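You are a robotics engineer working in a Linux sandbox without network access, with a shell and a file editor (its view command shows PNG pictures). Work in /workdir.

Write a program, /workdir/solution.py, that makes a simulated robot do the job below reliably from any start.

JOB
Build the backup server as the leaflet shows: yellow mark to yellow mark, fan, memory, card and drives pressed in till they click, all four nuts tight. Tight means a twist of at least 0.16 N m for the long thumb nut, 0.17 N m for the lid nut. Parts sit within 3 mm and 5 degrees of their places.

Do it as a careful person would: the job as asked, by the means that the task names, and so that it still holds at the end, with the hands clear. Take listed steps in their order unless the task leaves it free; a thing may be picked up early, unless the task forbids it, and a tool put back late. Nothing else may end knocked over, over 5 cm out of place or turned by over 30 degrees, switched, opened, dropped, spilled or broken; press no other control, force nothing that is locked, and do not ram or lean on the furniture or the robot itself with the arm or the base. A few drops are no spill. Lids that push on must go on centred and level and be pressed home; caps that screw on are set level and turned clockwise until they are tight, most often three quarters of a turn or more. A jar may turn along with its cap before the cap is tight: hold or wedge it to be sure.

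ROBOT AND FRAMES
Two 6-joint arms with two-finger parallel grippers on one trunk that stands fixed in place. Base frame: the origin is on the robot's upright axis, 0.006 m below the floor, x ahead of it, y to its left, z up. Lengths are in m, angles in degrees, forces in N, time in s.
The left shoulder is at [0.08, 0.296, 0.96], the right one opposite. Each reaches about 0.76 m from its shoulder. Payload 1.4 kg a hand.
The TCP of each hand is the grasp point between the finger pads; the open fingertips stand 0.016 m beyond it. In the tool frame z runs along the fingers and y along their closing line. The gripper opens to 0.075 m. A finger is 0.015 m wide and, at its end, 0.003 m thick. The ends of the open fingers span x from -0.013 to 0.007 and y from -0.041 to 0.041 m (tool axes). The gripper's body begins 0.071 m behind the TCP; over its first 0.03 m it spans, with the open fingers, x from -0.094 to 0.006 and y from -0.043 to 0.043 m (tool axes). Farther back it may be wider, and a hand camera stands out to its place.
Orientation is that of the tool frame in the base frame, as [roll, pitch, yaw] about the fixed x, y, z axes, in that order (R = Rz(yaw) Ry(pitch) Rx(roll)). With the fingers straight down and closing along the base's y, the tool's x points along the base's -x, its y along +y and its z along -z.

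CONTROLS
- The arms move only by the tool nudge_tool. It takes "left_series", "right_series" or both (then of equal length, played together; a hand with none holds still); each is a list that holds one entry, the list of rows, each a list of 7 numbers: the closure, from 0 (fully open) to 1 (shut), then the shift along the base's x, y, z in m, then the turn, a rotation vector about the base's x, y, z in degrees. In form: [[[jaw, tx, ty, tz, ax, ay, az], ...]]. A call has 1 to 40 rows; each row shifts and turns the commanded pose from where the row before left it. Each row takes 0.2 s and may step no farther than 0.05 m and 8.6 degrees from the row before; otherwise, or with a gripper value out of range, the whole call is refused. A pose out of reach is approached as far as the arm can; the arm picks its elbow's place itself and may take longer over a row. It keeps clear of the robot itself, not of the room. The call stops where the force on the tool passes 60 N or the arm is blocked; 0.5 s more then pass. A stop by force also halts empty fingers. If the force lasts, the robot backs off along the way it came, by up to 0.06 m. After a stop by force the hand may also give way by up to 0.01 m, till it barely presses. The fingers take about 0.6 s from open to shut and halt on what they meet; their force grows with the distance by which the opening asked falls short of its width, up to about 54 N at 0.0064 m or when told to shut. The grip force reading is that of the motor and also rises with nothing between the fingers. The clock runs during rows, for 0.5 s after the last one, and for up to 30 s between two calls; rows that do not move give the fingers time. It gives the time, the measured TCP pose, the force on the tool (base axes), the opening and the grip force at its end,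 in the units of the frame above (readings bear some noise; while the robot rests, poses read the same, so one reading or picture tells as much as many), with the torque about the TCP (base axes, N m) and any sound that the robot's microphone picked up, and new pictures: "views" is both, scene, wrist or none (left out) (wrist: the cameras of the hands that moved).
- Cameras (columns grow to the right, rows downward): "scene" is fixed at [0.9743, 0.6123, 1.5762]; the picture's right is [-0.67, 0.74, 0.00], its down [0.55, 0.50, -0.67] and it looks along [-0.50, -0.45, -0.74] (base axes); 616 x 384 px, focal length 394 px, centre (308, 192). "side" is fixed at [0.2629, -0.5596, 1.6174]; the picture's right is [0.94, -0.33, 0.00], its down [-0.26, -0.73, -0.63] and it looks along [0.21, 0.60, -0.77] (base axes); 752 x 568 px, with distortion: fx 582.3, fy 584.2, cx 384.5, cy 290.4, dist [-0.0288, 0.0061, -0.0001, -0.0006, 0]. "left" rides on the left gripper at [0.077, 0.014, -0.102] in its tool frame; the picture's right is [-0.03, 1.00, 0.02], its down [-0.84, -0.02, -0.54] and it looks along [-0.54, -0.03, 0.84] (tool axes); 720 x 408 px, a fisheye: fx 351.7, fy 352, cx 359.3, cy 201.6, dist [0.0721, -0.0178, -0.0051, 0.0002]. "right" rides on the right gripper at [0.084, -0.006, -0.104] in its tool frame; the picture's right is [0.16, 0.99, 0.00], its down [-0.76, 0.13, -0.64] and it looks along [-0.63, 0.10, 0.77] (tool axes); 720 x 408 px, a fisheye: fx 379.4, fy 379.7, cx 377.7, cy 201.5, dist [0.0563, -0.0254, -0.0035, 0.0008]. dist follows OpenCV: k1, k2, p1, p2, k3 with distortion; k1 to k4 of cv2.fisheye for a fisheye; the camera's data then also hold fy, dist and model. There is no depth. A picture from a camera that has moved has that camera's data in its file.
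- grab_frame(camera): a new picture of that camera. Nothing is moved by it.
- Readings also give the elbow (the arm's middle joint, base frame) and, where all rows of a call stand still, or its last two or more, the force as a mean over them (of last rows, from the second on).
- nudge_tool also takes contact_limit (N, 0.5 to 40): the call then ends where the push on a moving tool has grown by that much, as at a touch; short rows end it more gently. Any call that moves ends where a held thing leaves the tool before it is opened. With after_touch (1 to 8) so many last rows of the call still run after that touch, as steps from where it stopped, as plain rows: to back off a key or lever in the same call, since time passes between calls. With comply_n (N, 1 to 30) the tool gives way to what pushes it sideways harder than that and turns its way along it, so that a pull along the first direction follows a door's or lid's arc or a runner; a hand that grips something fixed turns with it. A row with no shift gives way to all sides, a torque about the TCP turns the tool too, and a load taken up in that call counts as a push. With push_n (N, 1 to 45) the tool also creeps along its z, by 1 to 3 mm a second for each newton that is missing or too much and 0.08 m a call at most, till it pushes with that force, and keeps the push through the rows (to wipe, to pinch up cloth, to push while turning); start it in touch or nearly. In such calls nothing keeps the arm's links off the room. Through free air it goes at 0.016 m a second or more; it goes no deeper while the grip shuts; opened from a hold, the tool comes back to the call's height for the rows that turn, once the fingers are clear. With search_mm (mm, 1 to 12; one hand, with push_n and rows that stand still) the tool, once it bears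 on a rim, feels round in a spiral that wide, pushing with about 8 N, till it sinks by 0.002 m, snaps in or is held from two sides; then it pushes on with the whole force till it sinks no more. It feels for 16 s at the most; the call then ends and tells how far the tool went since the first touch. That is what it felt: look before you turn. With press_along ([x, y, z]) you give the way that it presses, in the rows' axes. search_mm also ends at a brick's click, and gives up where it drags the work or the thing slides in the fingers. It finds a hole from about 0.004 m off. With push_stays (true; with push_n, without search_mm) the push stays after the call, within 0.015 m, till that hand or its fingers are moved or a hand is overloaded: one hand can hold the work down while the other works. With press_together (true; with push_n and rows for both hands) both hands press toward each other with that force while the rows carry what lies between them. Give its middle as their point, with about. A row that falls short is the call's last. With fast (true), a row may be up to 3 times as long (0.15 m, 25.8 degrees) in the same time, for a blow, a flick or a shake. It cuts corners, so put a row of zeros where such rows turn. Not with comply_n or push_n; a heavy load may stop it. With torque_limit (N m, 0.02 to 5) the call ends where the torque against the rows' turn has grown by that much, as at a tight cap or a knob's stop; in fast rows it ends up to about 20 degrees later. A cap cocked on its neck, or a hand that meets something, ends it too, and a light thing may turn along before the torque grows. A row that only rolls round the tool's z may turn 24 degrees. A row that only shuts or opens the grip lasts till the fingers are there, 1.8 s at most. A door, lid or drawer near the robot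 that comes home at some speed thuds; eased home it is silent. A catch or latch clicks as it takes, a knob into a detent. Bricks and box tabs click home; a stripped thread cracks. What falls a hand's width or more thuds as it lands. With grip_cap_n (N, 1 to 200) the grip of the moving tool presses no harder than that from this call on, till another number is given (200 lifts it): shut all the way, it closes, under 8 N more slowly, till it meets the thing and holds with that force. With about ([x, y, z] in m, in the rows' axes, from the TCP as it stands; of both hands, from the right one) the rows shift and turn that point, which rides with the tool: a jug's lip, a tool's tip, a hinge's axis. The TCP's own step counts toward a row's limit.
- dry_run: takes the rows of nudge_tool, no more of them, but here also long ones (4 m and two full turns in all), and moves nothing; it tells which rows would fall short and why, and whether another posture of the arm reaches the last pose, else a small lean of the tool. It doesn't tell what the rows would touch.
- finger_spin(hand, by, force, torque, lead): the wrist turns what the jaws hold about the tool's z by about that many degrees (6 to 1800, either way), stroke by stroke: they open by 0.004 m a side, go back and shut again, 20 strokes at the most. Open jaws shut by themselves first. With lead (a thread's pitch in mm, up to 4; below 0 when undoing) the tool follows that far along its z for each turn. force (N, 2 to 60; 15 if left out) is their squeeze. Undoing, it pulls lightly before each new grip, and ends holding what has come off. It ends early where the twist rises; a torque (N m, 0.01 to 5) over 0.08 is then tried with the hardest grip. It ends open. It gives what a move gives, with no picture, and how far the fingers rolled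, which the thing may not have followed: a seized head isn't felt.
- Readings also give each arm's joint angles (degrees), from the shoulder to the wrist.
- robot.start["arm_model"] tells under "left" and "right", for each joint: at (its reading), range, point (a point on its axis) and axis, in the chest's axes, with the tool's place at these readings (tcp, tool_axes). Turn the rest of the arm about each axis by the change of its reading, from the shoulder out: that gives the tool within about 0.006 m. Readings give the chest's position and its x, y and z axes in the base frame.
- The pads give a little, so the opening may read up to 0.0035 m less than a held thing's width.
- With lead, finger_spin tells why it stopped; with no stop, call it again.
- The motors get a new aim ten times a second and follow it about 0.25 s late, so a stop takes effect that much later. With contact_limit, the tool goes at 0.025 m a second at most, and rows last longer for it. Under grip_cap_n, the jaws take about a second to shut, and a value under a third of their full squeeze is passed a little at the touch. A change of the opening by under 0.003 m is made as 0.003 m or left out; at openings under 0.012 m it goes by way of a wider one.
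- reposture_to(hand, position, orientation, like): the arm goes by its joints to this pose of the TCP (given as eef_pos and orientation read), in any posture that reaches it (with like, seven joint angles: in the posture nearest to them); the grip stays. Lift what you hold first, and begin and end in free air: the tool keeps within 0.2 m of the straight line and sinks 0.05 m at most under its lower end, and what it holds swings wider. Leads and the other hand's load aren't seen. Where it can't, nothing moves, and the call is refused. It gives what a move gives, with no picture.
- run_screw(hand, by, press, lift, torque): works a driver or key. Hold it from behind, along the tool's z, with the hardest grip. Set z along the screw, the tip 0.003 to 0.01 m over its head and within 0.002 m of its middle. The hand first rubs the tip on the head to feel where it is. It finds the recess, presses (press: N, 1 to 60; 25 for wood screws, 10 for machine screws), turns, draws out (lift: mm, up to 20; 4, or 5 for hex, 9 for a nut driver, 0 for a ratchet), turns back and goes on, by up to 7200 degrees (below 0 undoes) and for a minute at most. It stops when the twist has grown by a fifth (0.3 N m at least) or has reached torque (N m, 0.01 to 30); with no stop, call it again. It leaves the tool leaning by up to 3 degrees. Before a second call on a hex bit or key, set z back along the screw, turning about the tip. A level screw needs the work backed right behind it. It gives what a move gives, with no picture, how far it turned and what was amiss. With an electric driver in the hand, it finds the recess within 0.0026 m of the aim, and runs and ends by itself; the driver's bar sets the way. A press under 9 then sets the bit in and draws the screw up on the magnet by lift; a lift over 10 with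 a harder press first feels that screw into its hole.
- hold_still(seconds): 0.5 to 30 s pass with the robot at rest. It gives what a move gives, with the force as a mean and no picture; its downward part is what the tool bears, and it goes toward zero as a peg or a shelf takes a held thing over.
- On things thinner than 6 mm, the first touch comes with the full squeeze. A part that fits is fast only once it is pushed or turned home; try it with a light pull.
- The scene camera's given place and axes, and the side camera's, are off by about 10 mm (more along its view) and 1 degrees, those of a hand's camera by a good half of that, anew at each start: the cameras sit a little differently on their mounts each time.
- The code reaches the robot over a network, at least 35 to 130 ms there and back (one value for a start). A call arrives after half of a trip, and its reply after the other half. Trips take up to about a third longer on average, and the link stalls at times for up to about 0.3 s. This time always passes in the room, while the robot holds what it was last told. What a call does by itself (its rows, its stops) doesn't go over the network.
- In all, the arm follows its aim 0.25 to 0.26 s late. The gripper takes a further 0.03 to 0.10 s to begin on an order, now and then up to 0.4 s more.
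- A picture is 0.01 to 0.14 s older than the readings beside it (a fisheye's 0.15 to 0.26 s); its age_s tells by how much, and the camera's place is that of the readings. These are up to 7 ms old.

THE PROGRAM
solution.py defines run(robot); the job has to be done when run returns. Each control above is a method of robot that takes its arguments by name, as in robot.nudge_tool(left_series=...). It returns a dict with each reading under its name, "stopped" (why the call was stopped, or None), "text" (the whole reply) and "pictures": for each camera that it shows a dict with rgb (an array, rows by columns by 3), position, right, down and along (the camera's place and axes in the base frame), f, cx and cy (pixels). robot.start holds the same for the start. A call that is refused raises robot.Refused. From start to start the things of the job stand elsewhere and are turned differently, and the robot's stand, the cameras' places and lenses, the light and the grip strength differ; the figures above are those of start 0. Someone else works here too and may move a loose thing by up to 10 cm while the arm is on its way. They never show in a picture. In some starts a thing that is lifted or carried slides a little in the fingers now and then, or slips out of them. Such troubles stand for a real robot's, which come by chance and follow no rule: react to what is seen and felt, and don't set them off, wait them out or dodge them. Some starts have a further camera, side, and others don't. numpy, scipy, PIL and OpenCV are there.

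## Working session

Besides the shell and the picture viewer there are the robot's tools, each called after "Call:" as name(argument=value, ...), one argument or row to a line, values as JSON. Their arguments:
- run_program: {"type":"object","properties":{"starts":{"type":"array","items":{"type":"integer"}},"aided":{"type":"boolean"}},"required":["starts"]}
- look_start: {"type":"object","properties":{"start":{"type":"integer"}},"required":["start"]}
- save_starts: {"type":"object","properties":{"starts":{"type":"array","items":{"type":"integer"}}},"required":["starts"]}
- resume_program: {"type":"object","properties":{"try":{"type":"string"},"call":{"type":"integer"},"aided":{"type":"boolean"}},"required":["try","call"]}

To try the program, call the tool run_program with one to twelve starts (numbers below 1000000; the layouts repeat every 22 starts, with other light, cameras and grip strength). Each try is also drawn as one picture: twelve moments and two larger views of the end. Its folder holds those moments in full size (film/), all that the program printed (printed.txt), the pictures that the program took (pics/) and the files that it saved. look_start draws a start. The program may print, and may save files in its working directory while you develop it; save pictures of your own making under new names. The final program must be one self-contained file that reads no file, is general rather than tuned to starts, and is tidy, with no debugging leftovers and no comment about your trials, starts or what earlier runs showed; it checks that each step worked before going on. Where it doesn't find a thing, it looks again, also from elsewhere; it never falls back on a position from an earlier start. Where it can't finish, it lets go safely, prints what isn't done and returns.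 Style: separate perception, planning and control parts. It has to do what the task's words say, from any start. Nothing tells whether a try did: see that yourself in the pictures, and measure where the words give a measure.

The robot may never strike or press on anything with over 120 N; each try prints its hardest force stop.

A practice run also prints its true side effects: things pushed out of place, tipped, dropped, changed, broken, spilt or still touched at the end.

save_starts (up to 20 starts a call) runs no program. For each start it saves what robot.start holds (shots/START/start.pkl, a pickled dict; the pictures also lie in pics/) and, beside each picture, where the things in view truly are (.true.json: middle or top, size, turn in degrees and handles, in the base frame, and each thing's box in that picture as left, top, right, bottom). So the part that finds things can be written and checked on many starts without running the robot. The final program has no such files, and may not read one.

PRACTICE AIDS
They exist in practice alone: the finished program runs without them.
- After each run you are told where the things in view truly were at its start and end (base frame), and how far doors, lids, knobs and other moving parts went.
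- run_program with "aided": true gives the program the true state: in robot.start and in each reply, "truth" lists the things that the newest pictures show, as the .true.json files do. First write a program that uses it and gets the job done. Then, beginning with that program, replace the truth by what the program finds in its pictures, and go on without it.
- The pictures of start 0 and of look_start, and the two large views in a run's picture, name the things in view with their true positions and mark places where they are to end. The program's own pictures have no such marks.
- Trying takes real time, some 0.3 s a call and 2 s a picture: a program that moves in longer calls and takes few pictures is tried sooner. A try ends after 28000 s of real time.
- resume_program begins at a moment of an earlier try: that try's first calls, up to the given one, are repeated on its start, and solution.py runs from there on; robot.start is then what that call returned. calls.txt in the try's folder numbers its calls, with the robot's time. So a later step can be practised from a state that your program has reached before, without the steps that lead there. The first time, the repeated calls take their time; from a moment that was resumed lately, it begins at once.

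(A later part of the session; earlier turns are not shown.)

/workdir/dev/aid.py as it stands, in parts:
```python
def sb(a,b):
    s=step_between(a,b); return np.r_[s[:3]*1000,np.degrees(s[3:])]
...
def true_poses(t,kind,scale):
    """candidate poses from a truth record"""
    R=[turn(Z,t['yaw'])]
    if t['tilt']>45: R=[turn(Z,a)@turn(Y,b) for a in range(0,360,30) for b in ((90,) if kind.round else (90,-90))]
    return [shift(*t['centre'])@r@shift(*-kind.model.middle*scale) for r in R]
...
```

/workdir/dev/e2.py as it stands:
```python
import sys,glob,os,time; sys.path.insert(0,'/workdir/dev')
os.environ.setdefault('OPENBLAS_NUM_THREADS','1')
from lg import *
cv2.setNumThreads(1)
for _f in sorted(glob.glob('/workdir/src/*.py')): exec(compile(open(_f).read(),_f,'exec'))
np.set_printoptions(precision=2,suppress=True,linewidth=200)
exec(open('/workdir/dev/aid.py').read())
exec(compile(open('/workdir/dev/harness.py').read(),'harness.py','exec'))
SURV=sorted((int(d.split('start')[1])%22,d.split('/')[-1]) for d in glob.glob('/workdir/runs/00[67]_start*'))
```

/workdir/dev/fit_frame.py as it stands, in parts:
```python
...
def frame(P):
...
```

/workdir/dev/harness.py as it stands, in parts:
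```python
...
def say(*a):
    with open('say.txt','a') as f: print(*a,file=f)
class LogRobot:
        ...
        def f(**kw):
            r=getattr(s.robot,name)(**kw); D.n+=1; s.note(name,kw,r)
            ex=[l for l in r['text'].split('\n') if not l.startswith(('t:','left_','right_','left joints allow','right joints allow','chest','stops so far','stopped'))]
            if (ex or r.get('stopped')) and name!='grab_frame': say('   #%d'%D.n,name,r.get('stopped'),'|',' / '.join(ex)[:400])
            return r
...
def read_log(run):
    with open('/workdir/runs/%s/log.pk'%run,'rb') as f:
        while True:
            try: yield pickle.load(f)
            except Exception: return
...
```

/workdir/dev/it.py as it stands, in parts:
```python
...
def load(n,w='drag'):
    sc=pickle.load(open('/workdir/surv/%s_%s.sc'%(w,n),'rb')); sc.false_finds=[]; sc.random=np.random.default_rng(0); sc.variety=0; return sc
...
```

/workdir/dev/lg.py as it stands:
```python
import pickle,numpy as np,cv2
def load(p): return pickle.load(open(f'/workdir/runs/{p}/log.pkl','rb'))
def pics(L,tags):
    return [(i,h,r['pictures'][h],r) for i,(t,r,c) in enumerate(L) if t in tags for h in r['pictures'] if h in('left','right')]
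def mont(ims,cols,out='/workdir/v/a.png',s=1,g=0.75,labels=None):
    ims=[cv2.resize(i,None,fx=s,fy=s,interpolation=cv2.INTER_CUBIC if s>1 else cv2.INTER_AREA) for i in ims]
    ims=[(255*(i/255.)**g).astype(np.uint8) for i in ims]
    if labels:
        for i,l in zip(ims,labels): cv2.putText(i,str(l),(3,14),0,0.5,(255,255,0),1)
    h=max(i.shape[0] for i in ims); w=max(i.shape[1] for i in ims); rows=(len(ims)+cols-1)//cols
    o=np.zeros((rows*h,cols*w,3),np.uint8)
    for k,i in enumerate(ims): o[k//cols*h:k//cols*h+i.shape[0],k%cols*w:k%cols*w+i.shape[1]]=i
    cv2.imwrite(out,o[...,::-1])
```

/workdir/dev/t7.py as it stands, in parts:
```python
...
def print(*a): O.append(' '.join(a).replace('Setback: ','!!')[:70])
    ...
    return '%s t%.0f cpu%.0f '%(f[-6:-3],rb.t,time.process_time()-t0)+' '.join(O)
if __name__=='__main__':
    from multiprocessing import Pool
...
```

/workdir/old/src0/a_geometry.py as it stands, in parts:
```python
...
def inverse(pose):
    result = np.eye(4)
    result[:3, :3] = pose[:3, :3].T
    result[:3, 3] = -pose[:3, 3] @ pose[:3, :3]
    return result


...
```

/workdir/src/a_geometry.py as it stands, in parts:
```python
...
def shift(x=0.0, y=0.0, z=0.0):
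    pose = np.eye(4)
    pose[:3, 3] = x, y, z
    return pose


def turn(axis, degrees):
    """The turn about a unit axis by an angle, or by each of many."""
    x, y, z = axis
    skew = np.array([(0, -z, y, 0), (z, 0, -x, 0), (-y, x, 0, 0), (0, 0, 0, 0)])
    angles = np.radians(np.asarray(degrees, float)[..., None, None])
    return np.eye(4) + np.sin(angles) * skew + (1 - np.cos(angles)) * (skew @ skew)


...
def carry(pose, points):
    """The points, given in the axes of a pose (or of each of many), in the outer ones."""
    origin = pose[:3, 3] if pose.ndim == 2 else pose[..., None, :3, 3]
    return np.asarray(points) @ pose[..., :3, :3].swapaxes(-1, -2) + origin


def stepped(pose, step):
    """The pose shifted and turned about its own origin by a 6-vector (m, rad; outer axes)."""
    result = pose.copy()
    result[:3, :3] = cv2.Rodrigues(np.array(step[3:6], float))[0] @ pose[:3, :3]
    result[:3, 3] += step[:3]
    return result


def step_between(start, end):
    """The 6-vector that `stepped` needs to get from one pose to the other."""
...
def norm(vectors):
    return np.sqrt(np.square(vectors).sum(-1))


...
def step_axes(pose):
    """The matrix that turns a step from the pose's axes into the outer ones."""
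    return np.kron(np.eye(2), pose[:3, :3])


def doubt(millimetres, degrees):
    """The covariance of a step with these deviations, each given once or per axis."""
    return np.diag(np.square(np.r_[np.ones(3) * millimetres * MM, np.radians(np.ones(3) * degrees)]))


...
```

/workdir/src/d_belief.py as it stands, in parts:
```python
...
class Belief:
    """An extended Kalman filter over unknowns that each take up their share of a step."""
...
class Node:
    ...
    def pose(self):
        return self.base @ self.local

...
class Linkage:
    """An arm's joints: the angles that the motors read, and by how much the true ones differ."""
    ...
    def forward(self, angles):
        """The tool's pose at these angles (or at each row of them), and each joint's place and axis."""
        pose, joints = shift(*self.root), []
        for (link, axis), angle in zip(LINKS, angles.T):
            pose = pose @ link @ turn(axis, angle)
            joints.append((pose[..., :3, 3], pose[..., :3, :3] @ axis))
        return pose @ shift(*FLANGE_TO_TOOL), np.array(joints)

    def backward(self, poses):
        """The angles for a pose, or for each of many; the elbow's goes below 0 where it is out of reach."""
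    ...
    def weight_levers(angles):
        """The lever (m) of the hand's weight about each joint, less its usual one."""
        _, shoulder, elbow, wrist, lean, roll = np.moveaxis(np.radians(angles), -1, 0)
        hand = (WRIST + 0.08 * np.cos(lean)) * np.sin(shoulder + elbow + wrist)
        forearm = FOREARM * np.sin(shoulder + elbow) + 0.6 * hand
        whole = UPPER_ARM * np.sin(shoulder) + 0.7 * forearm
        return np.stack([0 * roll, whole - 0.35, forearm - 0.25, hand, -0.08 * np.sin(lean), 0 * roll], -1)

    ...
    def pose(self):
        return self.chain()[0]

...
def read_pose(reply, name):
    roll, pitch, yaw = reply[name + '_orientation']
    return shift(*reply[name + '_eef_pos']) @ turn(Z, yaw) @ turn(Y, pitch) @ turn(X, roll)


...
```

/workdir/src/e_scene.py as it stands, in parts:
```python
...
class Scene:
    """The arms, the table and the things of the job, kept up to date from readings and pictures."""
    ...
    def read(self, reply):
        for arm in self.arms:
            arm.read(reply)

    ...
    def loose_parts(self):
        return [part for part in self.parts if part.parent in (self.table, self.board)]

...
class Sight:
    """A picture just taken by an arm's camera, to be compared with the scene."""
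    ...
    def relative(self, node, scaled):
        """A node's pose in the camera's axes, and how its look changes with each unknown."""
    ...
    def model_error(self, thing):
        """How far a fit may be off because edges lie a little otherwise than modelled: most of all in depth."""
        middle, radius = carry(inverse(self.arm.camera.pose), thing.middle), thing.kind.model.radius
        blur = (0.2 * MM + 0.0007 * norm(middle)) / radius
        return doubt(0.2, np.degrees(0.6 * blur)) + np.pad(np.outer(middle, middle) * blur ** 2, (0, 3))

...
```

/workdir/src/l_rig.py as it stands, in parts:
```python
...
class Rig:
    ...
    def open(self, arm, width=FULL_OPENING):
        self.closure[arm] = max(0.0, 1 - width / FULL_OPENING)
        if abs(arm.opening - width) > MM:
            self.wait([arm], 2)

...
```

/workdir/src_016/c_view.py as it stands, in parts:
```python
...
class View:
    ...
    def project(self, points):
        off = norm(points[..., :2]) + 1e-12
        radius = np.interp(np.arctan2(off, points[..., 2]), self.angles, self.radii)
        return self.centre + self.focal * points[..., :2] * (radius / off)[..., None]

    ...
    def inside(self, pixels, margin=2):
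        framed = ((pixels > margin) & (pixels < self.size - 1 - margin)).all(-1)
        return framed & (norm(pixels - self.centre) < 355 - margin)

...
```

```bash
cd /workdir/dev; sed -n 1,162p ../src/g_survey.py; for s in 66 70 71 73 74 81 85 87; do echo $s $(grep -o '[lr]:board [^ ]* d[0-9.]*' ../runs/017_start$s/say.txt | head -14 | sed 's/:board//; s/ d/,/'); done
```

```text
# =============================================================================
# Perception: finding the things, first on the charts and then by their edges
# =============================================================================

class Survey:
    """Pictures of the table from many sides; the last reply must be the robot's latest."""

    def __init__(self, scene, replies):
        self.scene = scene
        self.shots = [(reply, arm) for reply, arm in pairs(replies, scene.arms) if arm.name in reply['pictures']]
        greys = {arm: [] for _, arm in self.shots}
        for sight in self.sights():
            fingers = sight.view.covered(sight.as_seen([sight.arm.body()]))[::COARSE, ::COARSE]
            greys[sight.arm].append(tones_of(sight.view)[fingers])
        self.greys = {arm: np.median(np.vstack(tones), axis=0) for arm, tones in greys.items()}
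        self.masks = [(sight.view, inverse(sight.arm.camera.pose), sight.view.covered(sight.hands)) for sight in self.sights()]

    def sights(self, indices=None):
        """Takes the arms back, in thought, to each picture in turn."""
        for index in range(len(self.shots)) if indices is None else indices:
            reply, arm = self.shots[index]
            self.scene.read(reply)
            yield Sight(self.scene, arm, reply['pictures'][arm.name])
        self.scene.read(self.shots[-1][0])

    def best_views(self, thing):
        """The pictures that show a thing, those first that show it largest and whole."""
        points, merits = carry(thing.pose, thing.kind.model.points[:60] * thing.scale), []
        for view, to_camera, hidden in self.masks:
            pixels = view.project(carry(to_camera, points))
            columns, rows = pixels[view.inside(pixels, 8)].astype(int).T
            share = np.sum(~hidden[rows, columns]) / len(points)
            merits.append((share > 0.35) * share ** 2 / norm(carry(to_camera, thing.middle)))
        return np.argsort(merits)[::-1][:np.count_nonzero(merits)]

    def follow(self, thing, pose, leeway, most):
        """Fits a thing to the pictures, from a guess on and the best fits first, and tells how well that went."""
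        thing.put(self.scene.table, pose, leeway)
        scores = dict.fromkeys(self.best_views(thing)[:most], 0.0)
        left, bar = list(scores), 0.78
        while left and bar > 0.49:
            for sight, index in zip(self.sights(tuple(left)), tuple(left)):
                fit = sight.fit(thing)
                scores[index] = fit.score * (fit.count > 15 and fit.share > 0.2)
                if scores[index] > bar and sight.take(thing, fit):
                    left.remove(index)
            bar = min(bar - 0.09, max(scores.values()) - 0.01)
        return sum(sorted(scores.values())[-3:]) / np.clip(np.count_nonzero(list(scores.values())) + 0.4, 1, 3)

    def open_cells(self, *things):
        """The cells of the chart that lie on the table, within reach, and neither under the leaflet nor near these things."""
        scene = self.scene
        cells = (scene.overhang(CHART) < 0) & (norm((abs(CHART) - scene.arms[0].linkage.root)[..., :2]) < 0.78)
        back, aside, _ = np.moveaxis(carry(inverse(scene.leaflet), CHART), -1, 0)
        cells &= (back < 0) | (abs(aside) > 0.2 + back / 2)
        for thing in things:
            cells &= (norm((CHART - thing.middle)[..., :2]) > 0.2) | (not thing.found)
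        return cells

    def find_flat(self, top, thing, allowed, leeway, least):
        """Tries a large flat thing where the top view suggests it, and keeps the best if it is good enough."""
        colours, best, where = seen_from_above(thing.kind, thing.scale), least, None
        yaws = range(0, 180, 4) if thing.kind is LID else heading(self.scene.edge[:, 1]) + np.arange(-40, 41, 4)
        for pose in itertools.islice(top.matches(colours, yaws, allowed), 4):
            pose = self.scene.table.pose @ pose @ shift(z=0.006 * (thing.kind is LID))
            if best < least + 0.25:
                with self.scene.belief.on_trial():
                    score = self.follow(thing, pose, leeway, 5)
                best, where = (score + 0.03, pose) if score > best else (best, where)
        if where is not None:
            self.follow(thing, where, leeway, None)
            top.explain(thing)

    def find_frame(self):
        """Finds the frame in single pictures, as they don't agree before it has shown how the arms truly stand."""
        scene, leeway, greens, trials = self.scene, doubt((12, 12, 0), (0, 0, 3)), [], [(0.55, None)]
        for sight in self.sights():
            sight.fit_fingers()
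            greens.append(np.sum((tones_of(sight.view) - self.greys[sight.arm]) @ (0, 1, -0.5) < -0.45))
        if scene.frame.found:
            with scene.belief.on_trial():
                trials.append((self.follow(scene.frame, scene.frame.pose, leeway, 7) + 0.1, scene.frame.pose))
        for index in np.argsort(greens)[:-7:-1]:
            if trials[-1][0] < 0.72:
                matches = TopView(self, [index]).matches(seen_from_above(FRAME, scene.scale), range(0, 360, 4), self.open_cells())
                pose = scene.table.pose @ next(matches)
                with scene.belief.on_trial():
                    trials.append((self.follow(scene.frame, pose, leeway, 7), pose))
        pose = max(trials, key=lambda trial: trial[0])[1]
        if pose is not None:
            self.follow(scene.frame, pose, leeway, None)

    def find_workplace(self):
        """Finds the table's edge, the leaflet, the lid and the boards round the frame."""
        scene, frame, top = self.scene, self.scene.frame, TopView(self)
        top.explain(frame)
        nearer = norm(CHART) < norm(frame.pose[:2, 3]) - 0.08
        scene.edge = next(top.matches(np.repeat([[WOOD] * 251, [TABLE] * 251], 6, axis=0), np.arange(-60, 60, 0.7), nearer))
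        back, aside, _ = np.moveaxis((CHART - frame.middle) @ scene.edge[:3, :3], -1, 0)
        yaws, behind = heading(scene.edge[:, 0]) + np.arange(-24, 25, 3), (back > 0.1) & (abs(aside) < 0.2)
        scene.leaflet = next(top.matches(np.repeat([[TABLE] * 91, [WHITE] * 91], 8, axis=0), yaws, behind))
        self.find_lid(top)
        for board, other in (scene.board, scene.lid), (scene.lid_board, scene.board):
            self.find_flat(top, board, self.open_cells(frame, other) & (scene.overhang(CHART) < -0.1), ON_TABLE, 0.5)

    def find_lid(self, top):
        self.find_flat(top, self.scene.lid, self.open_cells(), doubt((8, 8, 3), (1.5, 1.5, 3)), 0.7)

    def find_part(self, chart, part):
        """Tries a part at the chart's guesses, and keeps the best if it is good enough."""
        tilt = 1.5 if part.kind.round else 5
        leeway, best, where = doubt((4, 4, 3), (tilt, tilt, 9)), 0.68, None
        for cells in itertools.islice(chart.likely_cells(part.kind), 4):
            for colour_score, pose in chart.guesses(part, cells, 6) if best < 0.85 else []:
                odds = 0.4 * colour_score + 0.04 * (pose[2, 2] - 1) - 0.25 * (pose[2, 2] < -0.5)
                odds -= 0.15 * sum(kind is part.kind and norm(place - pose[:3, 3]) < 0.02 for kind, place in self.scene.false_finds)
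                if best < 0.88 + odds and colour_score > 0.08:
                    with self.scene.belief.on_trial():
                        score = self.follow(part, pose, leeway, 3) + odds
                        if score > best and not self.scene.clashes(part):
                            best, where = score, part.pose
        if where is not None:
            self.follow(part, where, leeway / 4, 6)
            chart.explain(part)

    def find_parts(self):
        """Looks for all the small parts whose places aren't known."""
        chart = ColourChart(self, self.open_cells())
        for part in sorted(self.scene.parts, key=lambda part: (part.kind in (SINK, FAN), -part.kind.model.radius)):
            if not part.found and part.kind is not LID:
                self.find_part(chart, part)

    def load_board(self):
        """Turns the parts board so that its tall racks are by the drives, and lets the parts on it go with it."""
        scene, board = self.scene, self.scene.board
        parts = [part for part in scene.parts if part.parent is scene.table]
        drives_side = sum(carry(inverse(board.pose), part.middle)[1] for part in parts if part.kind is DRIVE)
        if drives_side < 0 and not scene.riders(board):
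            board.local = board.local @ turn(Z, 180)
        for part in parts:
            part.ride_on(scene.bearer(part.middle), doubt(0, 0))

    def find_all(self):
        """Checks that the known things are still there, and looks for the others."""
        scene = self.scene
        self.find_frame()
        if not scene.frame.found or any(arm.load for arm in scene.arms):
            return
        if scene.board.found:
            self.follow(scene.board, scene.board.pose, ON_TABLE, 6)
        else:
            self.find_workplace()
        for part in scene.loose_parts():
            if self.follow(part, part.pose, AT_REST / 9, 5) < (0.45 if part.kind is FAN else 0.55):
                part.parent = None
        if not scene.lid.found:
            self.find_lid(TopView(self))
        self.find_parts()
        if scene.board.found:
            self.load_board()
66 r 0.95/188,1.0 r 0.87/75,4.6 r 0.97/123,4.1 r 1.00/121,0.7
70 l 0.68/175,0.9 r 0.98/175,1.4 r 0.97/109,10.2 r 0.97/71,13.9 r 0.98/184,6.2 r 0.69/160,11.6 r 0.77/125,10.5 r 0.93/174,11.9 r 0.91/137,10.3 l 0.83/162,9.4 r 0.98/191,11.1 r 0.99/167,5.3 r 0.99/197,2.7 r 0.95/100,4.1
71 l 0.85/95,2.4 r 1.00/22,1.8 r 1.00/88,0.6 r 0.98/65,1.3 r 1.00/74,0.5 r 0.98/121,1.8 r 0.90/166,1.4 r 1.00/80,1.1 r 0.87/66,1.5 r 1.00/79,1.3 r 1.00/46,1.4 r 0.99/93,1.4 r 1.00/68,0.7 r 0.98/57,1.3
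73 r 0.99/112,2.4 r 0.97/74,6.8 r 0.90/59,6.6 r 1.00/43,2.8 r 1.00/60,4.5 r 1.00/74,1.5 r 0.74/80,1.6 r 1.00/62,3.8 r 1.00/74,0.9 r 0.97/30,0.5 r 0.90/175,4.2 r 1.00/82,1.3 r 1.00/76,6.6 r 0.97/66,0.3
74 r 1.00/29,1.1 r 0.85/89,2.8 r 0.93/174,1.1 r 0.96/159,1.3 r 0.53/105,3.0 r 0.79/149,3.3 r 0.96/183,1.5 r 1.00/110,1.1 r 0.98/150,2.1 r 1.00/120,2.0 r 0.91/87,1.5 r 0.97/100,1.3 r 1.00/203,1.6 r 0.90/195,12.0
81 l 0.98/87,11.4 l 0.95/57,0.7 r 0.89/156,3.7 r 0.99/142,1.9 r 0.99/118,1.3 r 0.79/127,1.2 r 1.00/79,0.9 r 1.00/85,0.7 r 0.92/88,2.3 r 0.93/124,4.7 r 0.98/143,4.0 r 0.82/127,2.8 r 0.96/107,2.3 r 0.94/155,1.5
85 r 0.98/148,2.9 l 0.87/64,1.8 l 1.00/80,1.1 r 1.00/85,2.8 r 1.00/184,2.8 r 1.00/129,3.1 r 0.85/103,17.3 r 0.83/147,15.7 r 0.85/98,13.5 r 0.91/95,12.4 r 0.98/208,6.1 r 0.89/191,21.0 r 0.83/104,5.0 r 0.88/85,3.9
87 r 1.00/66,3.9 l 1.00/44,1.5 r 0.97/75,3.0 r 1.00/82,2.2 r 1.00/57,3.2 r 0.99/73,2.3 r 0.89/86,5.0 r 0.98/44,4.2 r 1.00/66,10.0 r 1.00/61,1.1 r 1.00/80,8.0 r 0.89/89,3.8 r 0.99/77,3.1 r 0.96/77,19.5
```

```bash
cd /workdir/dev; cat > t.py <<'E'
from e2 import *
def pic(run,n):
    for k,(nm,kw,r) in enumerate(read_log(run)):
        if k==n: return r
ims=[]
for run,n in ('017_start85',414),('017_start85',431),('017_start70',438),('017_start70',480):
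    sc=pickle.load(open('/workdir/runs/%s/sc_%d.pkl'%(run,n),'rb')); r=pic(run,n); a=sc.arms[1]
    si=Sight(sc,a,r['pictures']['right']); im=np.ascontiguousarray(r['pictures']['right']['rgb'])
    for t in [sc.board]+sc.loose_parts():
        p=si.view.project(carry(inverse(a.camera.pose)@t.pose,t.kind.model.points*t.scale))
        for x,y in p[si.view.inside(p,0)]: cv2.circle(im,(int(x),int(y)),1,(0,255,0),-1)
    ims.append(im); f=si.fit(sc.board); print(run,n,sc.scale,f.score,sb(si.relative(sc.board,1)[0],f.pose).round(1))
mont(ims,2)
E
python t.py
```

```text
017_start85 414 1.0384968117599922 0.16774001717567444 [ 1.9  2.2 -0.8 -0.3  0.3  0.4]
017_start85 431 1.0383081090847448 0.0 [ 0.  0.  0. -0.  0. -0.]
017_start70 438 1.005297334211518 0.012195121496915817 [-0.8 -2.2 -0.7 -0.  -0.2 -0. ]
017_start70 480 1.004196063241961 0.29765474796295166 [-4.9  4.7  1.1 -0.3 -0.2 -0.6]
```

View /workdir/v/a.png

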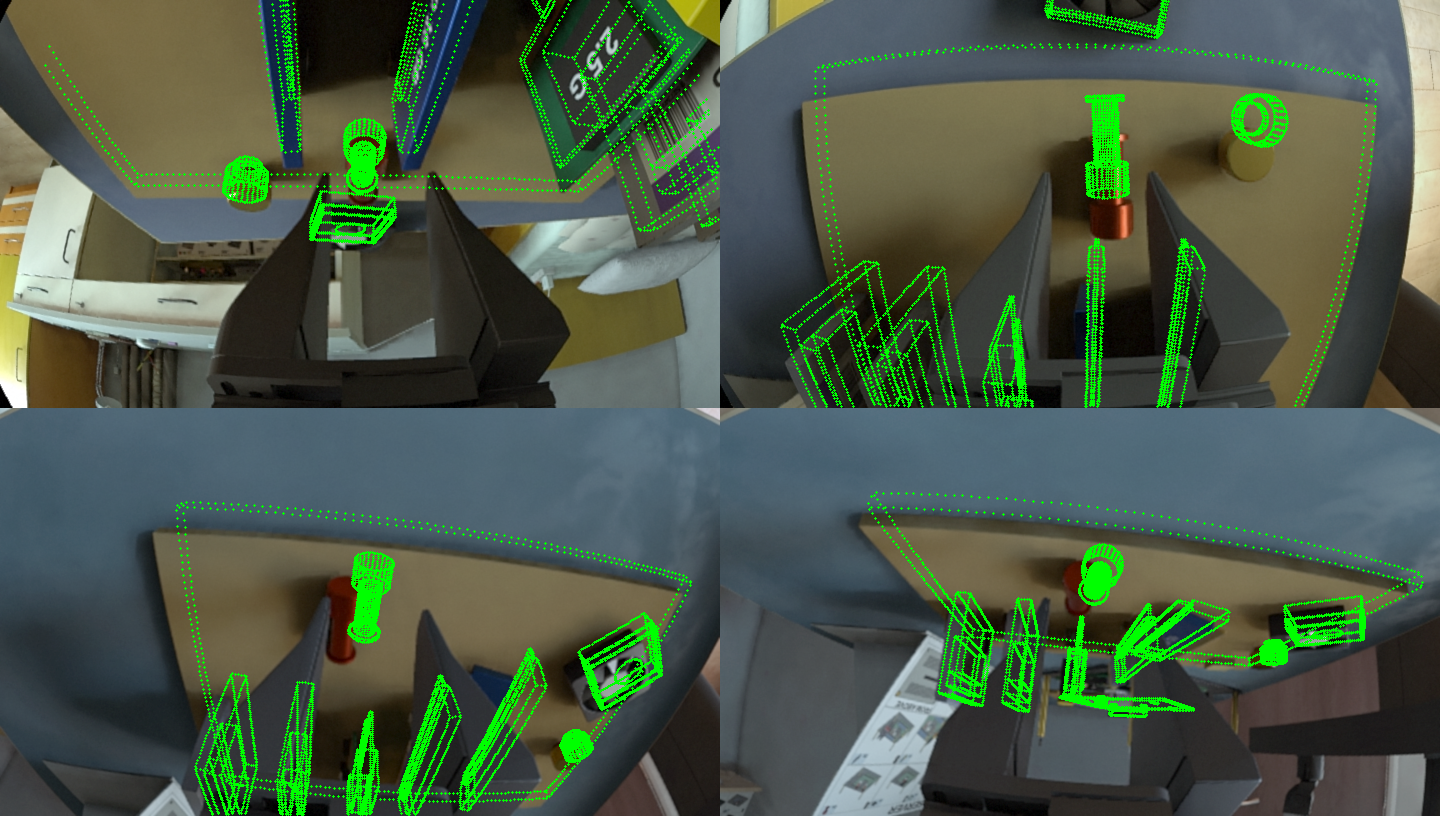

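```bash
cd /workdir/dev; cat > bt.py <<'E'
from e2 import *
run=sys.argv[1]; ns=[int(a) for a in sys.argv[2:]]
have=sorted(int(f.split('_')[-1][:-4]) for f in glob.glob('/workdir/runs/%s/sc_*.pkl'%run)); ns=[min(h for h in have if h>=n) for n in ns]
f=None
for k,(nm,kw,r) in enumerate(read_log(run)):
    for t in r.get('truth') or []:
        if t['name']=='server frame': f=t
    if k in ns:
        sc=pickle.load(open('/workdir/runs/%s/sc_%d.pkl'%(run,k),'rb')); F=true_poses(f,FRAME,f['size'][0]/.26)[0]; a=sc.arms[1]
        sd=np.sqrt(np.diag(sc.belief.covariance))
        print(k,'frame err',sb(F,sc.frame.pose).round(1)[[0,1,2,5]],'scale %.3f/%.3f'%(sc.scale,f['size'][0]/.26),'off',a.linkage.offsets.values.round(1),'sag',a.linkage.sag.values.round(1)[1:5],'cam',(a.camera.local[:3,3]*1e3).round(1),'sd',sd[a.linkage.offsets.slots].round(2))
    if k>max(ns): break
E
python bt.py 017_start85 0 60 90 98 113 118 200 412 420 437 467; python bt.py 017_start70 0 100 200 300 438 480
```

```text
19 frame err [-0.5 -4.1  9.4 -0. ] scale 1.041/1.042 off [-0.7 -0.4 -1.8  2.5 -0.2  1.4] sag [4.2 2.2 3.8 0.7] cam [  79.2   -9.1 -105.4] sd [0.09 0.18 0.72 0.74 0.07 0.13]
60 frame err [ 0.1 -3.  -1.6  0.1] scale 1.040/1.042 off [-0.7 -0.3  0.6  0.  -0.2  1.4] sag [4.8 2.4 4.5 0.3] cam [  79.2   -9.1 -105.3] sd [0.08 0.16 0.35 0.31 0.06 0.12]
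94 frame err [ 0.5 -4.1  9.4 -1. ] scale 1.040/1.042 off [-0.7 -0.3  0.6  0.  -0.2  1.4] sag [4.6 2.4 4.  0.1] cam [  79.3   -9.1 -105.3] sd [0.08 0.15 0.34 0.3  0.06 0.12]
98 frame err [ 1.6 -2.8  6.9 -0.1] scale 1.041/1.042 off [-0.7 -0.2  0.9 -0.4 -0.2  1.4] sag [ 6.2  2.7  2.8 -0.1] cam [  79.2   -9.2 -105.3] sd [0.08 0.15 0.32 0.29 0.06 0.12]
113 frame err [ 1.6 -2.8  7.  -0.1] scale 1.041/1.042 off [-0.7 -0.2  0.9 -0.4 -0.2  1.4] sag [ 6.2  2.3  2.9 -0.1] cam [  79.2   -9.1 -105.3] sd [0.08 0.15 0.29 0.26 0.06 0.12]
118 frame err [ 1.5 -4.   5.7 -0.1] scale 1.041/1.042 off [-0.8 -0.3  1.1 -0.6 -0.2  1.4] sag [ 4.6  3.   3.6 -0.5] cam [  79.2   -9.2 -105.3] sd [0.08 0.14 0.28 0.25 0.06 0.12]
202 frame err [-0.  -3.9  7.5 -0.2] scale 1.038/1.042 off [-0.7 -0.5  1.  -0.3 -0.2  1.4] sag [3.9 1.2 4.9 0.3] cam [  79.3   -9.1 -105.2] sd [0.06 0.11 0.23 0.22 0.05 0.09]
412 frame err [ 1.1 -2.1  3.6 -0.1] scale 1.038/1.042 off [-0.7 -0.6  1.5 -0.8 -0.2  1.5] sag [-0.4  3.9  5.3 -0.1] cam [  79.4   -9.2 -105.2] sd [0.06 0.1  0.19 0.16 0.04 0.08]
420 frame err [ 1.1 -2.2  3.7 -0.1] scale 1.038/1.042 off [-0.7 -0.6  1.5 -0.8 -0.1  1.5] sag [-0.5  3.8  5.3  0.2] cam [  79.4   -9.3 -105.2] sd [0.06 0.1  0.19 0.16 0.04 0.08]
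437 frame err [ 1.1 -2.2  3.7 -0.1] scale 1.038/1.042 off [-0.7 -0.6  1.5 -0.8 -0.2  1.5] sag [-0.4  3.7  5.3  0.8] cam [  79.4   -9.2 -105.2] sd [0.06 0.1  0.19 0.16 0.04 0.08]
467 frame err [-0.8 -3.4  4.4 -0.2] scale 1.038/1.042 off [-0.7 -0.6  1.3 -0.6 -0.2  1.5] sag [0.2 4.1 5.6 1. ] cam [  79.5   -9.1 -105.2] sd [0.05 0.09 0.18 0.15 0.03 0.07]
19 frame err [-10.6 -11.    4.2  -1.1] scale 1.007/1.004 off [-1.4 -0.  -0.8  5.1 -0.5 -3.8] sag [ 5.   1.8  2.  -0.8] cam [  86.2  -13.9 -109.8] sd [0.08 0.18 0.64 0.67 0.06 0.13]
101 frame err [-10.3  -9.    4.   -1.2] scale 1.006/1.004 off [-1.3  0.1  1.   3.2 -0.4 -3.8] sag [ 6.7  1.2  1.9 -2.3] cam [  86.4  -14.  -109.7] sd [0.08 0.15 0.28 0.26 0.06 0.12]
200 frame err [-11.3  -9.1   3.6  -1.4] scale 1.006/1.004 off [-1.3 -0.1  1.   3.3 -0.3 -3.8] sag [ 4.4  1.1  2.6 -3.3] cam [  86.4  -14.1 -109.5] sd [0.07 0.13 0.24 0.23 0.05 0.11]
301 frame err [-9.6 -8.9  4.7 -1.1] scale 1.005/1.004 off [-1.4 -0.   0.6  3.5 -0.4 -3.8] sag [ 3.4  1.1  3.8 -2.1] cam [  86.6  -14.1 -109.6] sd [0.06 0.12 0.22 0.21 0.05 0.11]
438 frame err [-9.4 -8.9  3.1 -1.2] scale 1.005/1.004 off [-1.4  0.1  0.8  3.2 -0.4 -3.9] sag [ 2.8  1.3  4.  -1.7] cam [  86.6  -14.1 -109.6] sd [0.06 0.12 0.21 0.19 0.05 0.1 ]
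480 frame err [-11.   -9.4   4.1  -1.2] scale 1.004/1.004 off [-1.4 -0.   0.9  3.2 -0.4 -3.8] sag [ 4.2  0.4  4.4 -1.1] cam [  86.7  -14.1 -109.7] sd [0.05 0.1  0.19 0.18 0.04 0.08]
```

```bash
cd /workdir/dev; cat > id1.py <<'E'
from e2 import *
import re as _re
for s in sys.argv[1:]:
    run='017_start'+s; have=sorted(int(f.split('_')[-1][:-4]) for f in glob.glob('/workdir/runs/%s/sc_*.pkl'%run))
    slid=[(int(m[1]),m[2]) for m in _re.finditer(r'\* slid #(\d+) (\w+)',open('/workdir/runs/%s/say.txt'%run).read())]
    out=[]; last={}; T={}; prev={}; dirs={}
    for k,(nm,kw,r) in enumerate(read_log(run)):
        if k==0: start=r; sc0=Scene(r)
        for t in r.get('truth') or []: T[t['name']]=t
        for a in sc0.arms:
            q=a.linkage.backward(read_pose(r,a.name)); d=q-prev.get(a.name,q); prev[a.name]=q; dirs[a.name]=np.clip(dirs.get(a.name,0)+d/1.0,-1,1)
        if not r.get('pictures') or k==0 or k>have[-1]: continue
        sc=None
        for i,h in enumerate(('left','right')):
            p=read_pose(r,h)
            if h not in r['pictures'] or (h in last and norm(step_between(last[h],p)*(1,1,1,.15,.15,.15))<.03): continue
            last[h]=p
            if sc is None:
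                sc=pickle.load(open('/workdir/runs/%s/sc_%d.pkl'%(run,min(x for x in have if x>=k)),'rb'))
                if k not in have: sc.read(r)
            a=sc.arms[i]; si=Sight(sc,a,r['pictures'][h])
            for th,name in (sc.frame,'frame'),(sc.board,'board'),(sc.lid,'lid'):
                if th.parent is not sc.table or norm(th.middle-a.camera.pose[:3,3])>.42: continue
                f=si.fit(th,doubt((6,6,7),(.7,.7,1.5)))
                if f.score>.62 and f.count>70:
                    E=si.model_error(th); out.append(dict(k=k,arm=i,q=a.linkage.angles.copy(),dir=dirs[h].copy(),name=name,ep=sum(n<=k+4 and w==name for n,w in slid),pose=f.pose,info=f.information@inverse(np.eye(6)+E@f.information),scale=th.scale,guess=th.pose.copy(),load=a.load.kind.name if a.load else None,cam=a.camera.local.copy(),ft=dict(T['server frame'])))
    pickle.dump(out,open('id_%s.pkl'%s,'wb')); print(s,len(out),flush=True)
E
(python id1.py 85 71 73 66 & python id1.py 70 87 81 74; wait)
```

```text
70 191
85 245
71 172
87 240
73 138
66 49
81 231
74 153
```

```bash
cd /workdir/dev; cat > id2.py <<'E'
from e2 import *
from scipy.optimize import least_squares
L=Linkage(Belief(),1)
def stepm(s): return stepped(np.eye(4),s)
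Q0=np.array([0,55,60,60,0,0.])
BL=dict(off=[1.2,1.5,1.5,2.5,2.5,2.5],sag=[.01,3,3,4,4,2],cam=[1e-3,1e-3,2e-3,.003,.003,.003],tilt=[1,1],root=[3e-3]*3,gain=[1.]*6,len=[2e-3]*3,dir=[.3]*6,cos=[1.]*6,h2=[.5]*12,skew=[.5]*5)
def fit(s,use):
    O=pickle.load(open('id_%s.pkl'%s,'rb')); keys=sorted({(o['name'],o['ep']) for o in O}); ki=np.array([keys.index((o['name'],o['ep'])) for o in O])
    G=np.array([[o['guess'] for o in O if (o['name'],o['ep'])==k][-1] for k in keys]); ft=O[0]['ft']; s0=ft['size'][0]/.26; zt=true_poses(ft,FRAME,s0)[0][2,3]
    lid=np.array([k[0]=='lid' for k in keys]); G[~lid,2,3]=zt
    arm=np.array([o['arm'] for o in O]); q=np.array([o['q'] for o in O]); d=np.array([o['dir'] for o in O]); P=np.array([o['pose'] for o in O]); sc=np.array([o['scale'] for o in O])
    C=[[o['cam'] for o in O if o['arm']==a][-1] for a in (0,1)]; lev=L.weight_levers(q); W=[]
    for o in O:
        pose,j=L.forward(o['q']); cam=pose@o['cam']; pt=(cam@o['pose'])[:3,3]; tw=step_axes(cam).T@np.radians(np.c_[np.cross(j[:,1],pt-j[:,0]),j[:,1]].T)*Arm.PLAY
        N=tw@tw.T+doubt(.4,0.01); I=o['info']@inverse(np.eye(6)+N@o['info']); w,v=np.linalg.eigh((I+I.T)/2); W.append((v*np.sqrt(np.maximum(w,0))).T)
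    W=np.array(W); sds=np.concatenate([np.tile(BL[u],2) for u in use]+[np.tile([.02,.02,1e-4,.05],len(keys))+np.kron(lid,[0,0,.01,0]),[.003]])
    def un(x):
        x=x*sds; p={u:np.zeros((2,len(BL[u]))) for u in BL}; i=0
        for u in use: n=2*len(BL[u]); p[u]=x[i:i+n].reshape(2,-1); i+=n
        return p,x[i:-1].reshape(-1,4),x[-1]
    def res(x,raw=False):
        p,e,ds=un(x); r=np.radians(q-Q0)
        a=q+p['off'][arm]+p['sag'][arm]*lev+p['gain'][arm]*np.sin(r)+p['dir'][arm]*d+p['cos'][arm]*(np.cos(r)-1)+p['h2'][arm,:6]*np.sin(2*r)+p['h2'][arm,6:]*(np.cos(2*r)-1)
        pose=np.array([shift(*np.array([.06,.3*sg,.9599])+p['root'][k])@turn(X,p['tilt'][k,0])@turn(Y,p['tilt'][k,1]) for k,sg in enumerate((1,-1))])[arm]
        for n,(link,ax) in enumerate(LINKS):
            pose=pose@link
            if 2<=n<=4: pose=pose@np.array([shift(z=v) for v in p['len'][:,n-2]])[arm]
            if n: pose=pose@turn([X,X,X,Z,Y][n-1],p['skew'][arm,n-1])
            pose=pose@turn(ax,a[:,n])
        cam=pose@shift(*FLANGE_TO_TOOL)@np.array([stepped(C[k],p['cam'][k]) for k in (0,1)])[arm]
        T=turn(Z,np.degrees(e[:,3]))@G; T[:,:3,3]=G[:,:3,3]+e[:,:3]
        R=inverse(cam)@T[ki]; m=P[:,:3,:3]@R[:,:3,:3].swapaxes(1,2)
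        st=np.c_[P[:,:3,3]-R[:,:3,3]*(sc/(s0+ds))[:,None],.5*np.stack([m[:,2,1]-m[:,1,2],m[:,0,2]-m[:,2,0],m[:,1,0]-m[:,0,1]],1)]
        z=np.einsum('nij,nj->ni',W,st); c=(z**2).sum(1)
        if raw: return c
        return np.r_[(z*np.sqrt(15*np.log1p(c/15)/(c+1e-9))[:,None]).ravel(),x]
    r=least_squares(res,np.zeros(len(sds)),max_nfev=12); return 2*r.cost,np.median(res(r.x,1)),un(r.x)[0]
if __name__=='__main__':
  B=['off','sag','cam']
  for ex in sys.argv[1:]:
    ex=[e for e in ex.split('+') if e!='-']; R=[fit(s,B+ex) for s in (70,85,87,81,71,74)]
    print('%-16s'%'+'.join(ex),*['%5.0f/%.1f'%r[:2] for r in R],flush=True)
E
(python id2.py - tilt root gain len & python id2.py dir gain+cos gain+cos+h2 skew; wait)
```

```text
                  1405/5.9  8296/5.8  3566/6.4  1110/3.5  1048/5.7  1220/4.8
dir               1354/6.0  8231/4.8  3507/6.0  1033/3.1   988/5.4  1170/4.3
tilt               930/2.9  8011/3.4  3435/5.4   853/2.6   757/3.2   980/2.4
gain+cos          1353/5.8  8254/5.2  3497/5.6  1047/3.5   989/5.2  1162/4.1
root              1395/5.9  8282/5.7  3500/6.1  1091/3.3  1022/5.6  1190/4.4
gain+cos+h2       1301/5.5  8238/5.1  3482/5.7  1035/3.3   971/5.0  1154/4.2
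gain              1379/6.2  8271/5.4  3544/6.0  1089/3.3  1029/5.7  1186/4.4
len               1380/6.5  8277/5.7  3504/5.9  1086/3.2  1009/5.4  1202/4.6
skew              1352/5.8  8254/5.4  3516/6.1  1028/3.3  1005/5.4  1171/4.1
```

```bash
cd /workdir/dev; cat > t.py <<'E'
from id2 import *
for s in (70,85,87,81,71,74,73):
    r=fit(s,['off','sag','cam','tilt','dir']); p=r[2]; print(s,'%.0f %.1f'%r[:2],p['tilt'].ravel(),'sag',p['sag'][:,1:5].round(1).tolist(),'dir',p['dir'][1])
E
(python t.py & python id2.py tilt+root tilt+gain+cos tilt+skew tilt+len; wait)
```

```text
tilt+root          909/2.8  7990/2.9  3331/5.2   833/2.5   720/3.3   958/2.1
70 873 2.5 [ 0.08 -0.81 -0.03 -1.42] sag [[1.7, 1.2, 4.7, 2.4], [1.3, 0.8, 3.8, 2.5]] dir [-0.12 -0.04 -0.04 -0.04 -0.1  -0.02]
85 7937 2.7 [ 0.12 -0.74 -0.06 -1.01] sag [[1.0, 1.2, 3.3, 3.0], [1.8, 0.0, 5.1, 3.9]] dir [-0.14 -0.02 -0.02 -0.03 -0.06 -0.03]
87 3381 4.9 [ 0.29 -0.48 -0.13 -0.39] sag [[1.4, 2.0, 1.3, 0.3], [1.7, 0.4, 2.9, 2.7]] dir [-0.16 -0.   -0.   -0.01 -0.06 -0.01]
81 794 2.3 [ 0.33 -1.28  0.06 -0.27] sag [[0.3, 1.6, 3.3, 2.2], [1.2, -0.3, 4.0, 6.6]] dir [-0.09 -0.02 -0.03 -0.02 -0.02 -0.04]
71 695 2.8 [ 0.08 -0.53  0.01 -1.16] sag [[-0.3, 4.7, 4.2, 5.3], [0.8, -0.1, 4.9, 4.4]] dir [-0.12 -0.01 -0.   -0.01 -0.02 -0.05]
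74 941 1.9 [ 0.14 -0.69 -0.28 -0.73] sag [[1.3, 0.8, 5.3, 1.0], [2.0, -2.3, 3.7, 4.2]] dir [-0.12 -0.02 -0.01  0.   -0.05 -0.03]
73 418 1.8 [ 0.17 -0.74 -0.06 -0.36] sag [[0.9, 1.3, 2.6, 3.6], [0.5, 0.7, 4.0, 5.3]] dir [-0.11 -0.03 -0.04 -0.04 -0.04 -0.04]
tilt+gain+cos      866/2.8  7965/2.8  3354/4.6   799/2.3   693/2.9   954/2.0
tilt+skew          913/2.7  7997/3.1  3390/5.2   831/2.6   741/3.1   961/2.3
tilt+len           904/2.8  7989/3.1  3344/5.0   828/2.3   714/3.2   963/2.2
```

```bash
cd /workdir/dev; sed -e 's/<.03): continue/<.0007): continue/' -e 's|d/1.0,-1,1)|d/np.array([.06,.12,.25,.5,1.])[:,None],-1,1)|' -e "s/id_%s.pkl'%s/id_1%s.pkl'%s/" id1.py > id1b.py; (python id1b.py 70 73 & python id1b.py 74 66; wait); cat > t.py <<'E'
import id2
from id2 import *
for s in sys.argv[1:]:
    O=pickle.load(open('id_1%s.pkl'%s,'rb'))
    for w in (-1,0,1,2,3,4):
        pickle.dump([dict(o,dir=o['dir'][w]*(w>=0)) for o in O],open('id_t%s.pkl'%s,'wb'))
        r=fit('t'+s,['off','sag','cam','tilt','dir']); print(s,w,'%.0f %.2f'%r[:2],r[2]['dir'][0],r[2]['dir'][1],flush=True)
E
(python t.py 70 > o1 & python t.py 73 74 > o2; wait; cat o1 o2)
```

```text
74 296
70 335
66 80
73 320
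70 -1 1656 2.74 [ 0. -0.  0.  0.  0.  0.] [ 0.  0. -0. -0. -0.  0.]
70 0 1577 2.42 [-0.12 -0.02 -0.03 -0.05 -0.03 -0.03] [-0.1  -0.02 -0.03 -0.03 -0.06 -0.02]
70 1 1565 2.38 [-0.12 -0.02 -0.03 -0.05 -0.03 -0.04] [-0.11 -0.02 -0.03 -0.04 -0.07 -0.02]
70 2 1569 2.34 [-0.12 -0.02 -0.03 -0.04 -0.04 -0.03] [-0.11 -0.03 -0.04 -0.04 -0.07 -0.02]
70 3 1580 2.44 [-0.11 -0.02 -0.03 -0.04 -0.04 -0.03] [-0.1  -0.04 -0.05 -0.04 -0.07 -0.02]
70 4 1588 2.46 [-0.09 -0.01 -0.02 -0.04 -0.04 -0.02] [-0.1  -0.04 -0.05 -0.04 -0.06 -0.02]
73 -1 1051 2.09 [ 0.  0.  0. -0. -0. -0.] [-0. -0.  0.  0. -0. -0.]
73 0 971 1.83 [-0.12 -0.01  0.   -0.04 -0.03 -0.05] [-0.11 -0.03 -0.04 -0.03 -0.03 -0.03]
73 1 949 1.77 [-0.12 -0.02  0.   -0.04 -0.03 -0.04] [-0.13 -0.04 -0.04 -0.04 -0.04 -0.04]
73 2 964 1.79 [-0.12 -0.02  0.   -0.03 -0.04 -0.03] [-0.12 -0.04 -0.03 -0.03 -0.02 -0.03]
73 3 993 1.86 [-0.11 -0.02  0.   -0.03 -0.03 -0.02] [-0.1  -0.04 -0.03 -0.03 -0.02 -0.01]
73 4 1004 1.93 [-0.1  -0.02  0.   -0.03 -0.03 -0.02] [-0.09 -0.04 -0.03 -0.04 -0.03 -0.01]
74 -1 2153 2.15 [ 0.  0.  0.  0. -0. -0.] [-0.  0.  0.  0. -0. -0.]
74 0 2081 1.83 [-0.18 -0.01  0.   -0.01 -0.06 -0.03] [-0.12 -0.02 -0.01 -0.03 -0.05 -0.03]
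74 1 2068 1.73 [-0.18 -0.01  0.01 -0.01 -0.06 -0.02] [-0.13 -0.02 -0.01 -0.02 -0.05 -0.03]
74 2 2078 1.81 [-0.17 -0.01  0.02 -0.01 -0.05 -0.02] [-0.13 -0.02 -0.01 -0.02 -0.05 -0.03]
74 3 2097 1.85 [-0.15 -0.01  0.02 -0.   -0.05 -0.03] [-0.12 -0.02 -0.01 -0.01 -0.05 -0.02]
74 4 2114 1.96 [-0.14 -0.01  0.02 -0.01 -0.06 -0.03] [-0.1  -0.02 -0.01 -0.   -0.03 -0.01]
```

```bash
cd /workdir/dev; cp -r ../src ../src_017; sed -n 1,94p ../src/d_belief.py; sed -n 1,62p ../src/c_view.py; cat > t.py <<'E'
from id2 import *
P=[fit(s,['off','sag','cam','tilt','dir'])[2] for s in (70,85,81,71,74,73)]
for u in 'off','sag','tilt':
    A=np.vstack([p[u] for p in P]); print(u,A.mean(0),A.std(0))
E
python t.py; grep -n 'linkage\.\(forward\|chain\|offsets\|pose_at\|root\)' ../src/*.py | cut -c1-150
```

```text
# =============================================================================
# Perception: what is believed of the arms and the things, and how surely
# =============================================================================

class Belief:
    """An extended Kalman filter over unknowns that each take up their share of a step."""

    def __init__(self):
        self.covariance = np.zeros((0, 0))
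        self.unknowns = []

    def __len__(self):
        return len(self.covariance)

    def add(self, unknown, covariance):
        slots = slice(len(self), len(self) + len(covariance))
        self.covariance = np.pad(self.covariance, (0, len(covariance)))
        self.covariance[slots, slots] = covariance
        self.unknowns.append(unknown)
        return slots

    def move(self, step):
        for unknown in self.unknowns:
            unknown.move(step[unknown.slots])

    def doubt(self, slopes):
        return slopes @ self.covariance @ slopes.T

    def fuse(self, measure, information, rounds=1):
        """Takes in a measurement; `measure()` gives what is unexplained of it, and its slopes."""
        done = np.zeros(len(self))
        for _ in range(rounds):
            miss, slopes = measure()
            trust = information @ inverse(np.eye(len(miss)) + self.doubt(slopes) @ information)
            gain = self.covariance @ slopes.T @ trust
            step = gain @ (miss + slopes @ done)
            self.move(step - done)
            done = step
        self.covariance -= gain @ (slopes @ self.covariance)
        self.covariance = (self.covariance + self.covariance.T) / 2

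    @contextmanager
    def on_trial(self):
        """Forgets afterwards what is learnt meanwhile."""
        covariance, states = self.covariance.copy(), [dict(vars(unknown)) for unknown in self.unknowns]
        yield
        self.covariance = covariance
        for unknown, state in zip(self.unknowns, states):
            vars(unknown).update(state)

    def restate(self, slots, slopes, covariance):
        """Makes the error in these slots the given mix of all errors, plus a new one."""
        self.covariance[slots] = slopes @ self.covariance
        self.covariance[:, slots] = self.covariance @ slopes.T
        self.covariance[slots, slots] += covariance


class Numbers:
    """Plain unknown numbers."""

    def __init__(self, belief, values, deviations):
        self.values = np.array(values, float)
        self.slots = belief.add(self, np.diag(np.square(deviations)))

    def move(self, step):
        self.values = self.values + step


class Node:
    """An unknown pose that rides on its parent."""

    def __init__(self, belief, parent, local, covariance):
        self.belief, self.parent, self.local = belief, parent, local
        self.slots = belief.add(self, covariance)

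    def move(self, step):
        self.local = stepped(self.local, step)

    @property
    def base(self):
        return self.parent.pose if self.parent else np.eye(4)

    @property
    def pose(self):
        return self.base @ self.local

    def slopes(self, point):
        """How a point riding on this node shifts and turns (base axes) with each unknown."""
        slopes = self.parent.slopes(point) if self.parent else np.zeros((6, len(self.belief)))
        slopes[:, self.slots] = np.vstack([lever(point - self.pose[:3, 3]), np.eye(6)[3:]]) @ step_axes(self.base)
        return slopes



# =============================================================================
# Perception: pictures, and models fitted to their edges
# =============================================================================

# Brightness, red against green and yellow against blue, from red, green and blue.
OPPONENT = np.array([(0.577, 0.577, 0.577), (1.4, -1.4, 0), (0.8, 0.8, -1.6)], np.float32)
FICKLE = np.isin(np.arange(len(PALETTE)), (STEEL, FINGER, ROOM))

Body = namedtuple('Body', 'model pose scale')
Outline = namedtuple('Outline', 'points lines pixels across colours share')
Fit = namedtuple('Fit', 'pose information score share count')


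class View:
    """One picture of a hand camera, with its fisheye lens. Bodies are given in the camera's axes."""

    def __init__(self, picture):
        self.rgb = picture['rgb']
        self.size = np.array(self.rgb.shape[1::-1])
        self.focal = np.array([picture['f'], picture.get('fy', picture['f'])])
        self.centre = np.array([picture['cx'], picture['cy']]) - 0.5
        self.angles = np.linspace(0, 1.45, 200)
        terms = sum(k * self.angles ** (2 * n + 2) for n, k in enumerate(picture['dist'][:4]))
        self.radii = np.maximum.accumulate(self.angles * (1 + terms))

    @cached_property
    def image(self):
        return cv2.transform(cv2.GaussianBlur(self.rgb.astype(np.float32), (0, 0), 0.7), OPPONENT)

    def project(self, points):
        off = norm(points[..., :2]) + 1e-12
        radius = np.interp(np.arctan2(off, points[..., 2]), self.angles, self.radii)
        return self.centre + self.focal * points[..., :2] * (radius / off)[..., None]

    def rays(self, pixels):
        flat = (pixels - self.centre) / self.focal
        radius = norm(flat) + 1e-12
        angle = np.interp(radius, self.radii, self.angles)
        return np.concatenate([flat * (np.sin(angle) / radius)[..., None], np.cos(angle)[..., None]], -1)

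    def inside(self, pixels, margin=2):
        framed = ((pixels > margin) & (pixels < self.size - 1 - margin)).all(-1)
        return framed & (norm(pixels - self.centre) < 355 - margin)

    def flow(self, points, origin):
        """How the points' pixels move (2 x 6 each) with a step about the origin."""
        slopes = (self.project(points[:, None] + 1e-5 * np.eye(3)) - self.project(points)[:, None]) / 1e-5
        return slopes.swapaxes(1, 2) @ lever(points - origin)

    def grid(self, stride):
        columns, rows = np.meshgrid(*(np.arange(stride / 2 - 0.5, n, stride) for n in self.size))
        return np.stack([columns, rows], -1)

    def covered(self, bodies, stride=6):
        """A mask of the pixels that show the bodies or lie right beside them."""
        grid = self.grid(stride)
        hit = np.isfinite(cast(bodies, self.rays(grid.reshape(-1, 2)))[0]).reshape(grid.shape[:2])
        return cv2.resize(hit.astype(np.float32), tuple(self.size)) > 0.1


off [ 0.48  0.78  0.36  0.64  0.47 -0.46] [1.24 0.4  0.36 1.98 0.87 2.28]
sag [-0.    1.05  0.8   4.07  3.69  0.  ] [0.   0.63 1.55 0.79 1.5  0.  ]
tilt [ 0.05 -0.81] [0.14 0.34]
../src/g_survey.py:55:        cells = (scene.overhang(CHART) < 0) & (norm((abs(CHART) - scene.arms[0].linkage.root)[..., :2]) < 0.78)
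../src/h_paths.py:48:    joints = arm.linkage.forward(angles + arm.linkage.offsets.values)[1]
../src/h_paths.py:52:    return np.concatenate([placed(np.vstack(spheres), arm.linkage.pose_at(angles)),
../src/h_paths.py:113:    return unit((point - arm.linkage.root) * (1, 1, 0))
../src/h_paths.py:119:    place = shift(*arm.linkage.root[:2], height) @ turn(Z, mirror * inward) @ shift(radius)
../src/h_paths.py:136:    steps = steps_through(arm.linkage.forward(np.linspace(start, end, 7))[0])
../src/h_paths.py:155:    places = arm.linkage.pose_at(stops)[:, :3, 3]
../src/h_paths.py:168:        from_ends = norm(arm.linkage.pose_at(angles)[:, None, :3, 3] - places[[first, last]])
../src/j_itinerary.py:18:    poses = turn(Z, heading((places - arm.linkage.root).T))[:, None] @ turn(Y, 180 - tilts)
../src/l_rig.py:97:        return arm.linkage.forward(np.clip(angles, JOINT_LOW, JOINT_HIGH))[0]
../src/l_rig.py:109:            self.command[arm] = arm.linkage.forward(arm.linkage.angles + self.sag[arm])[0]
```

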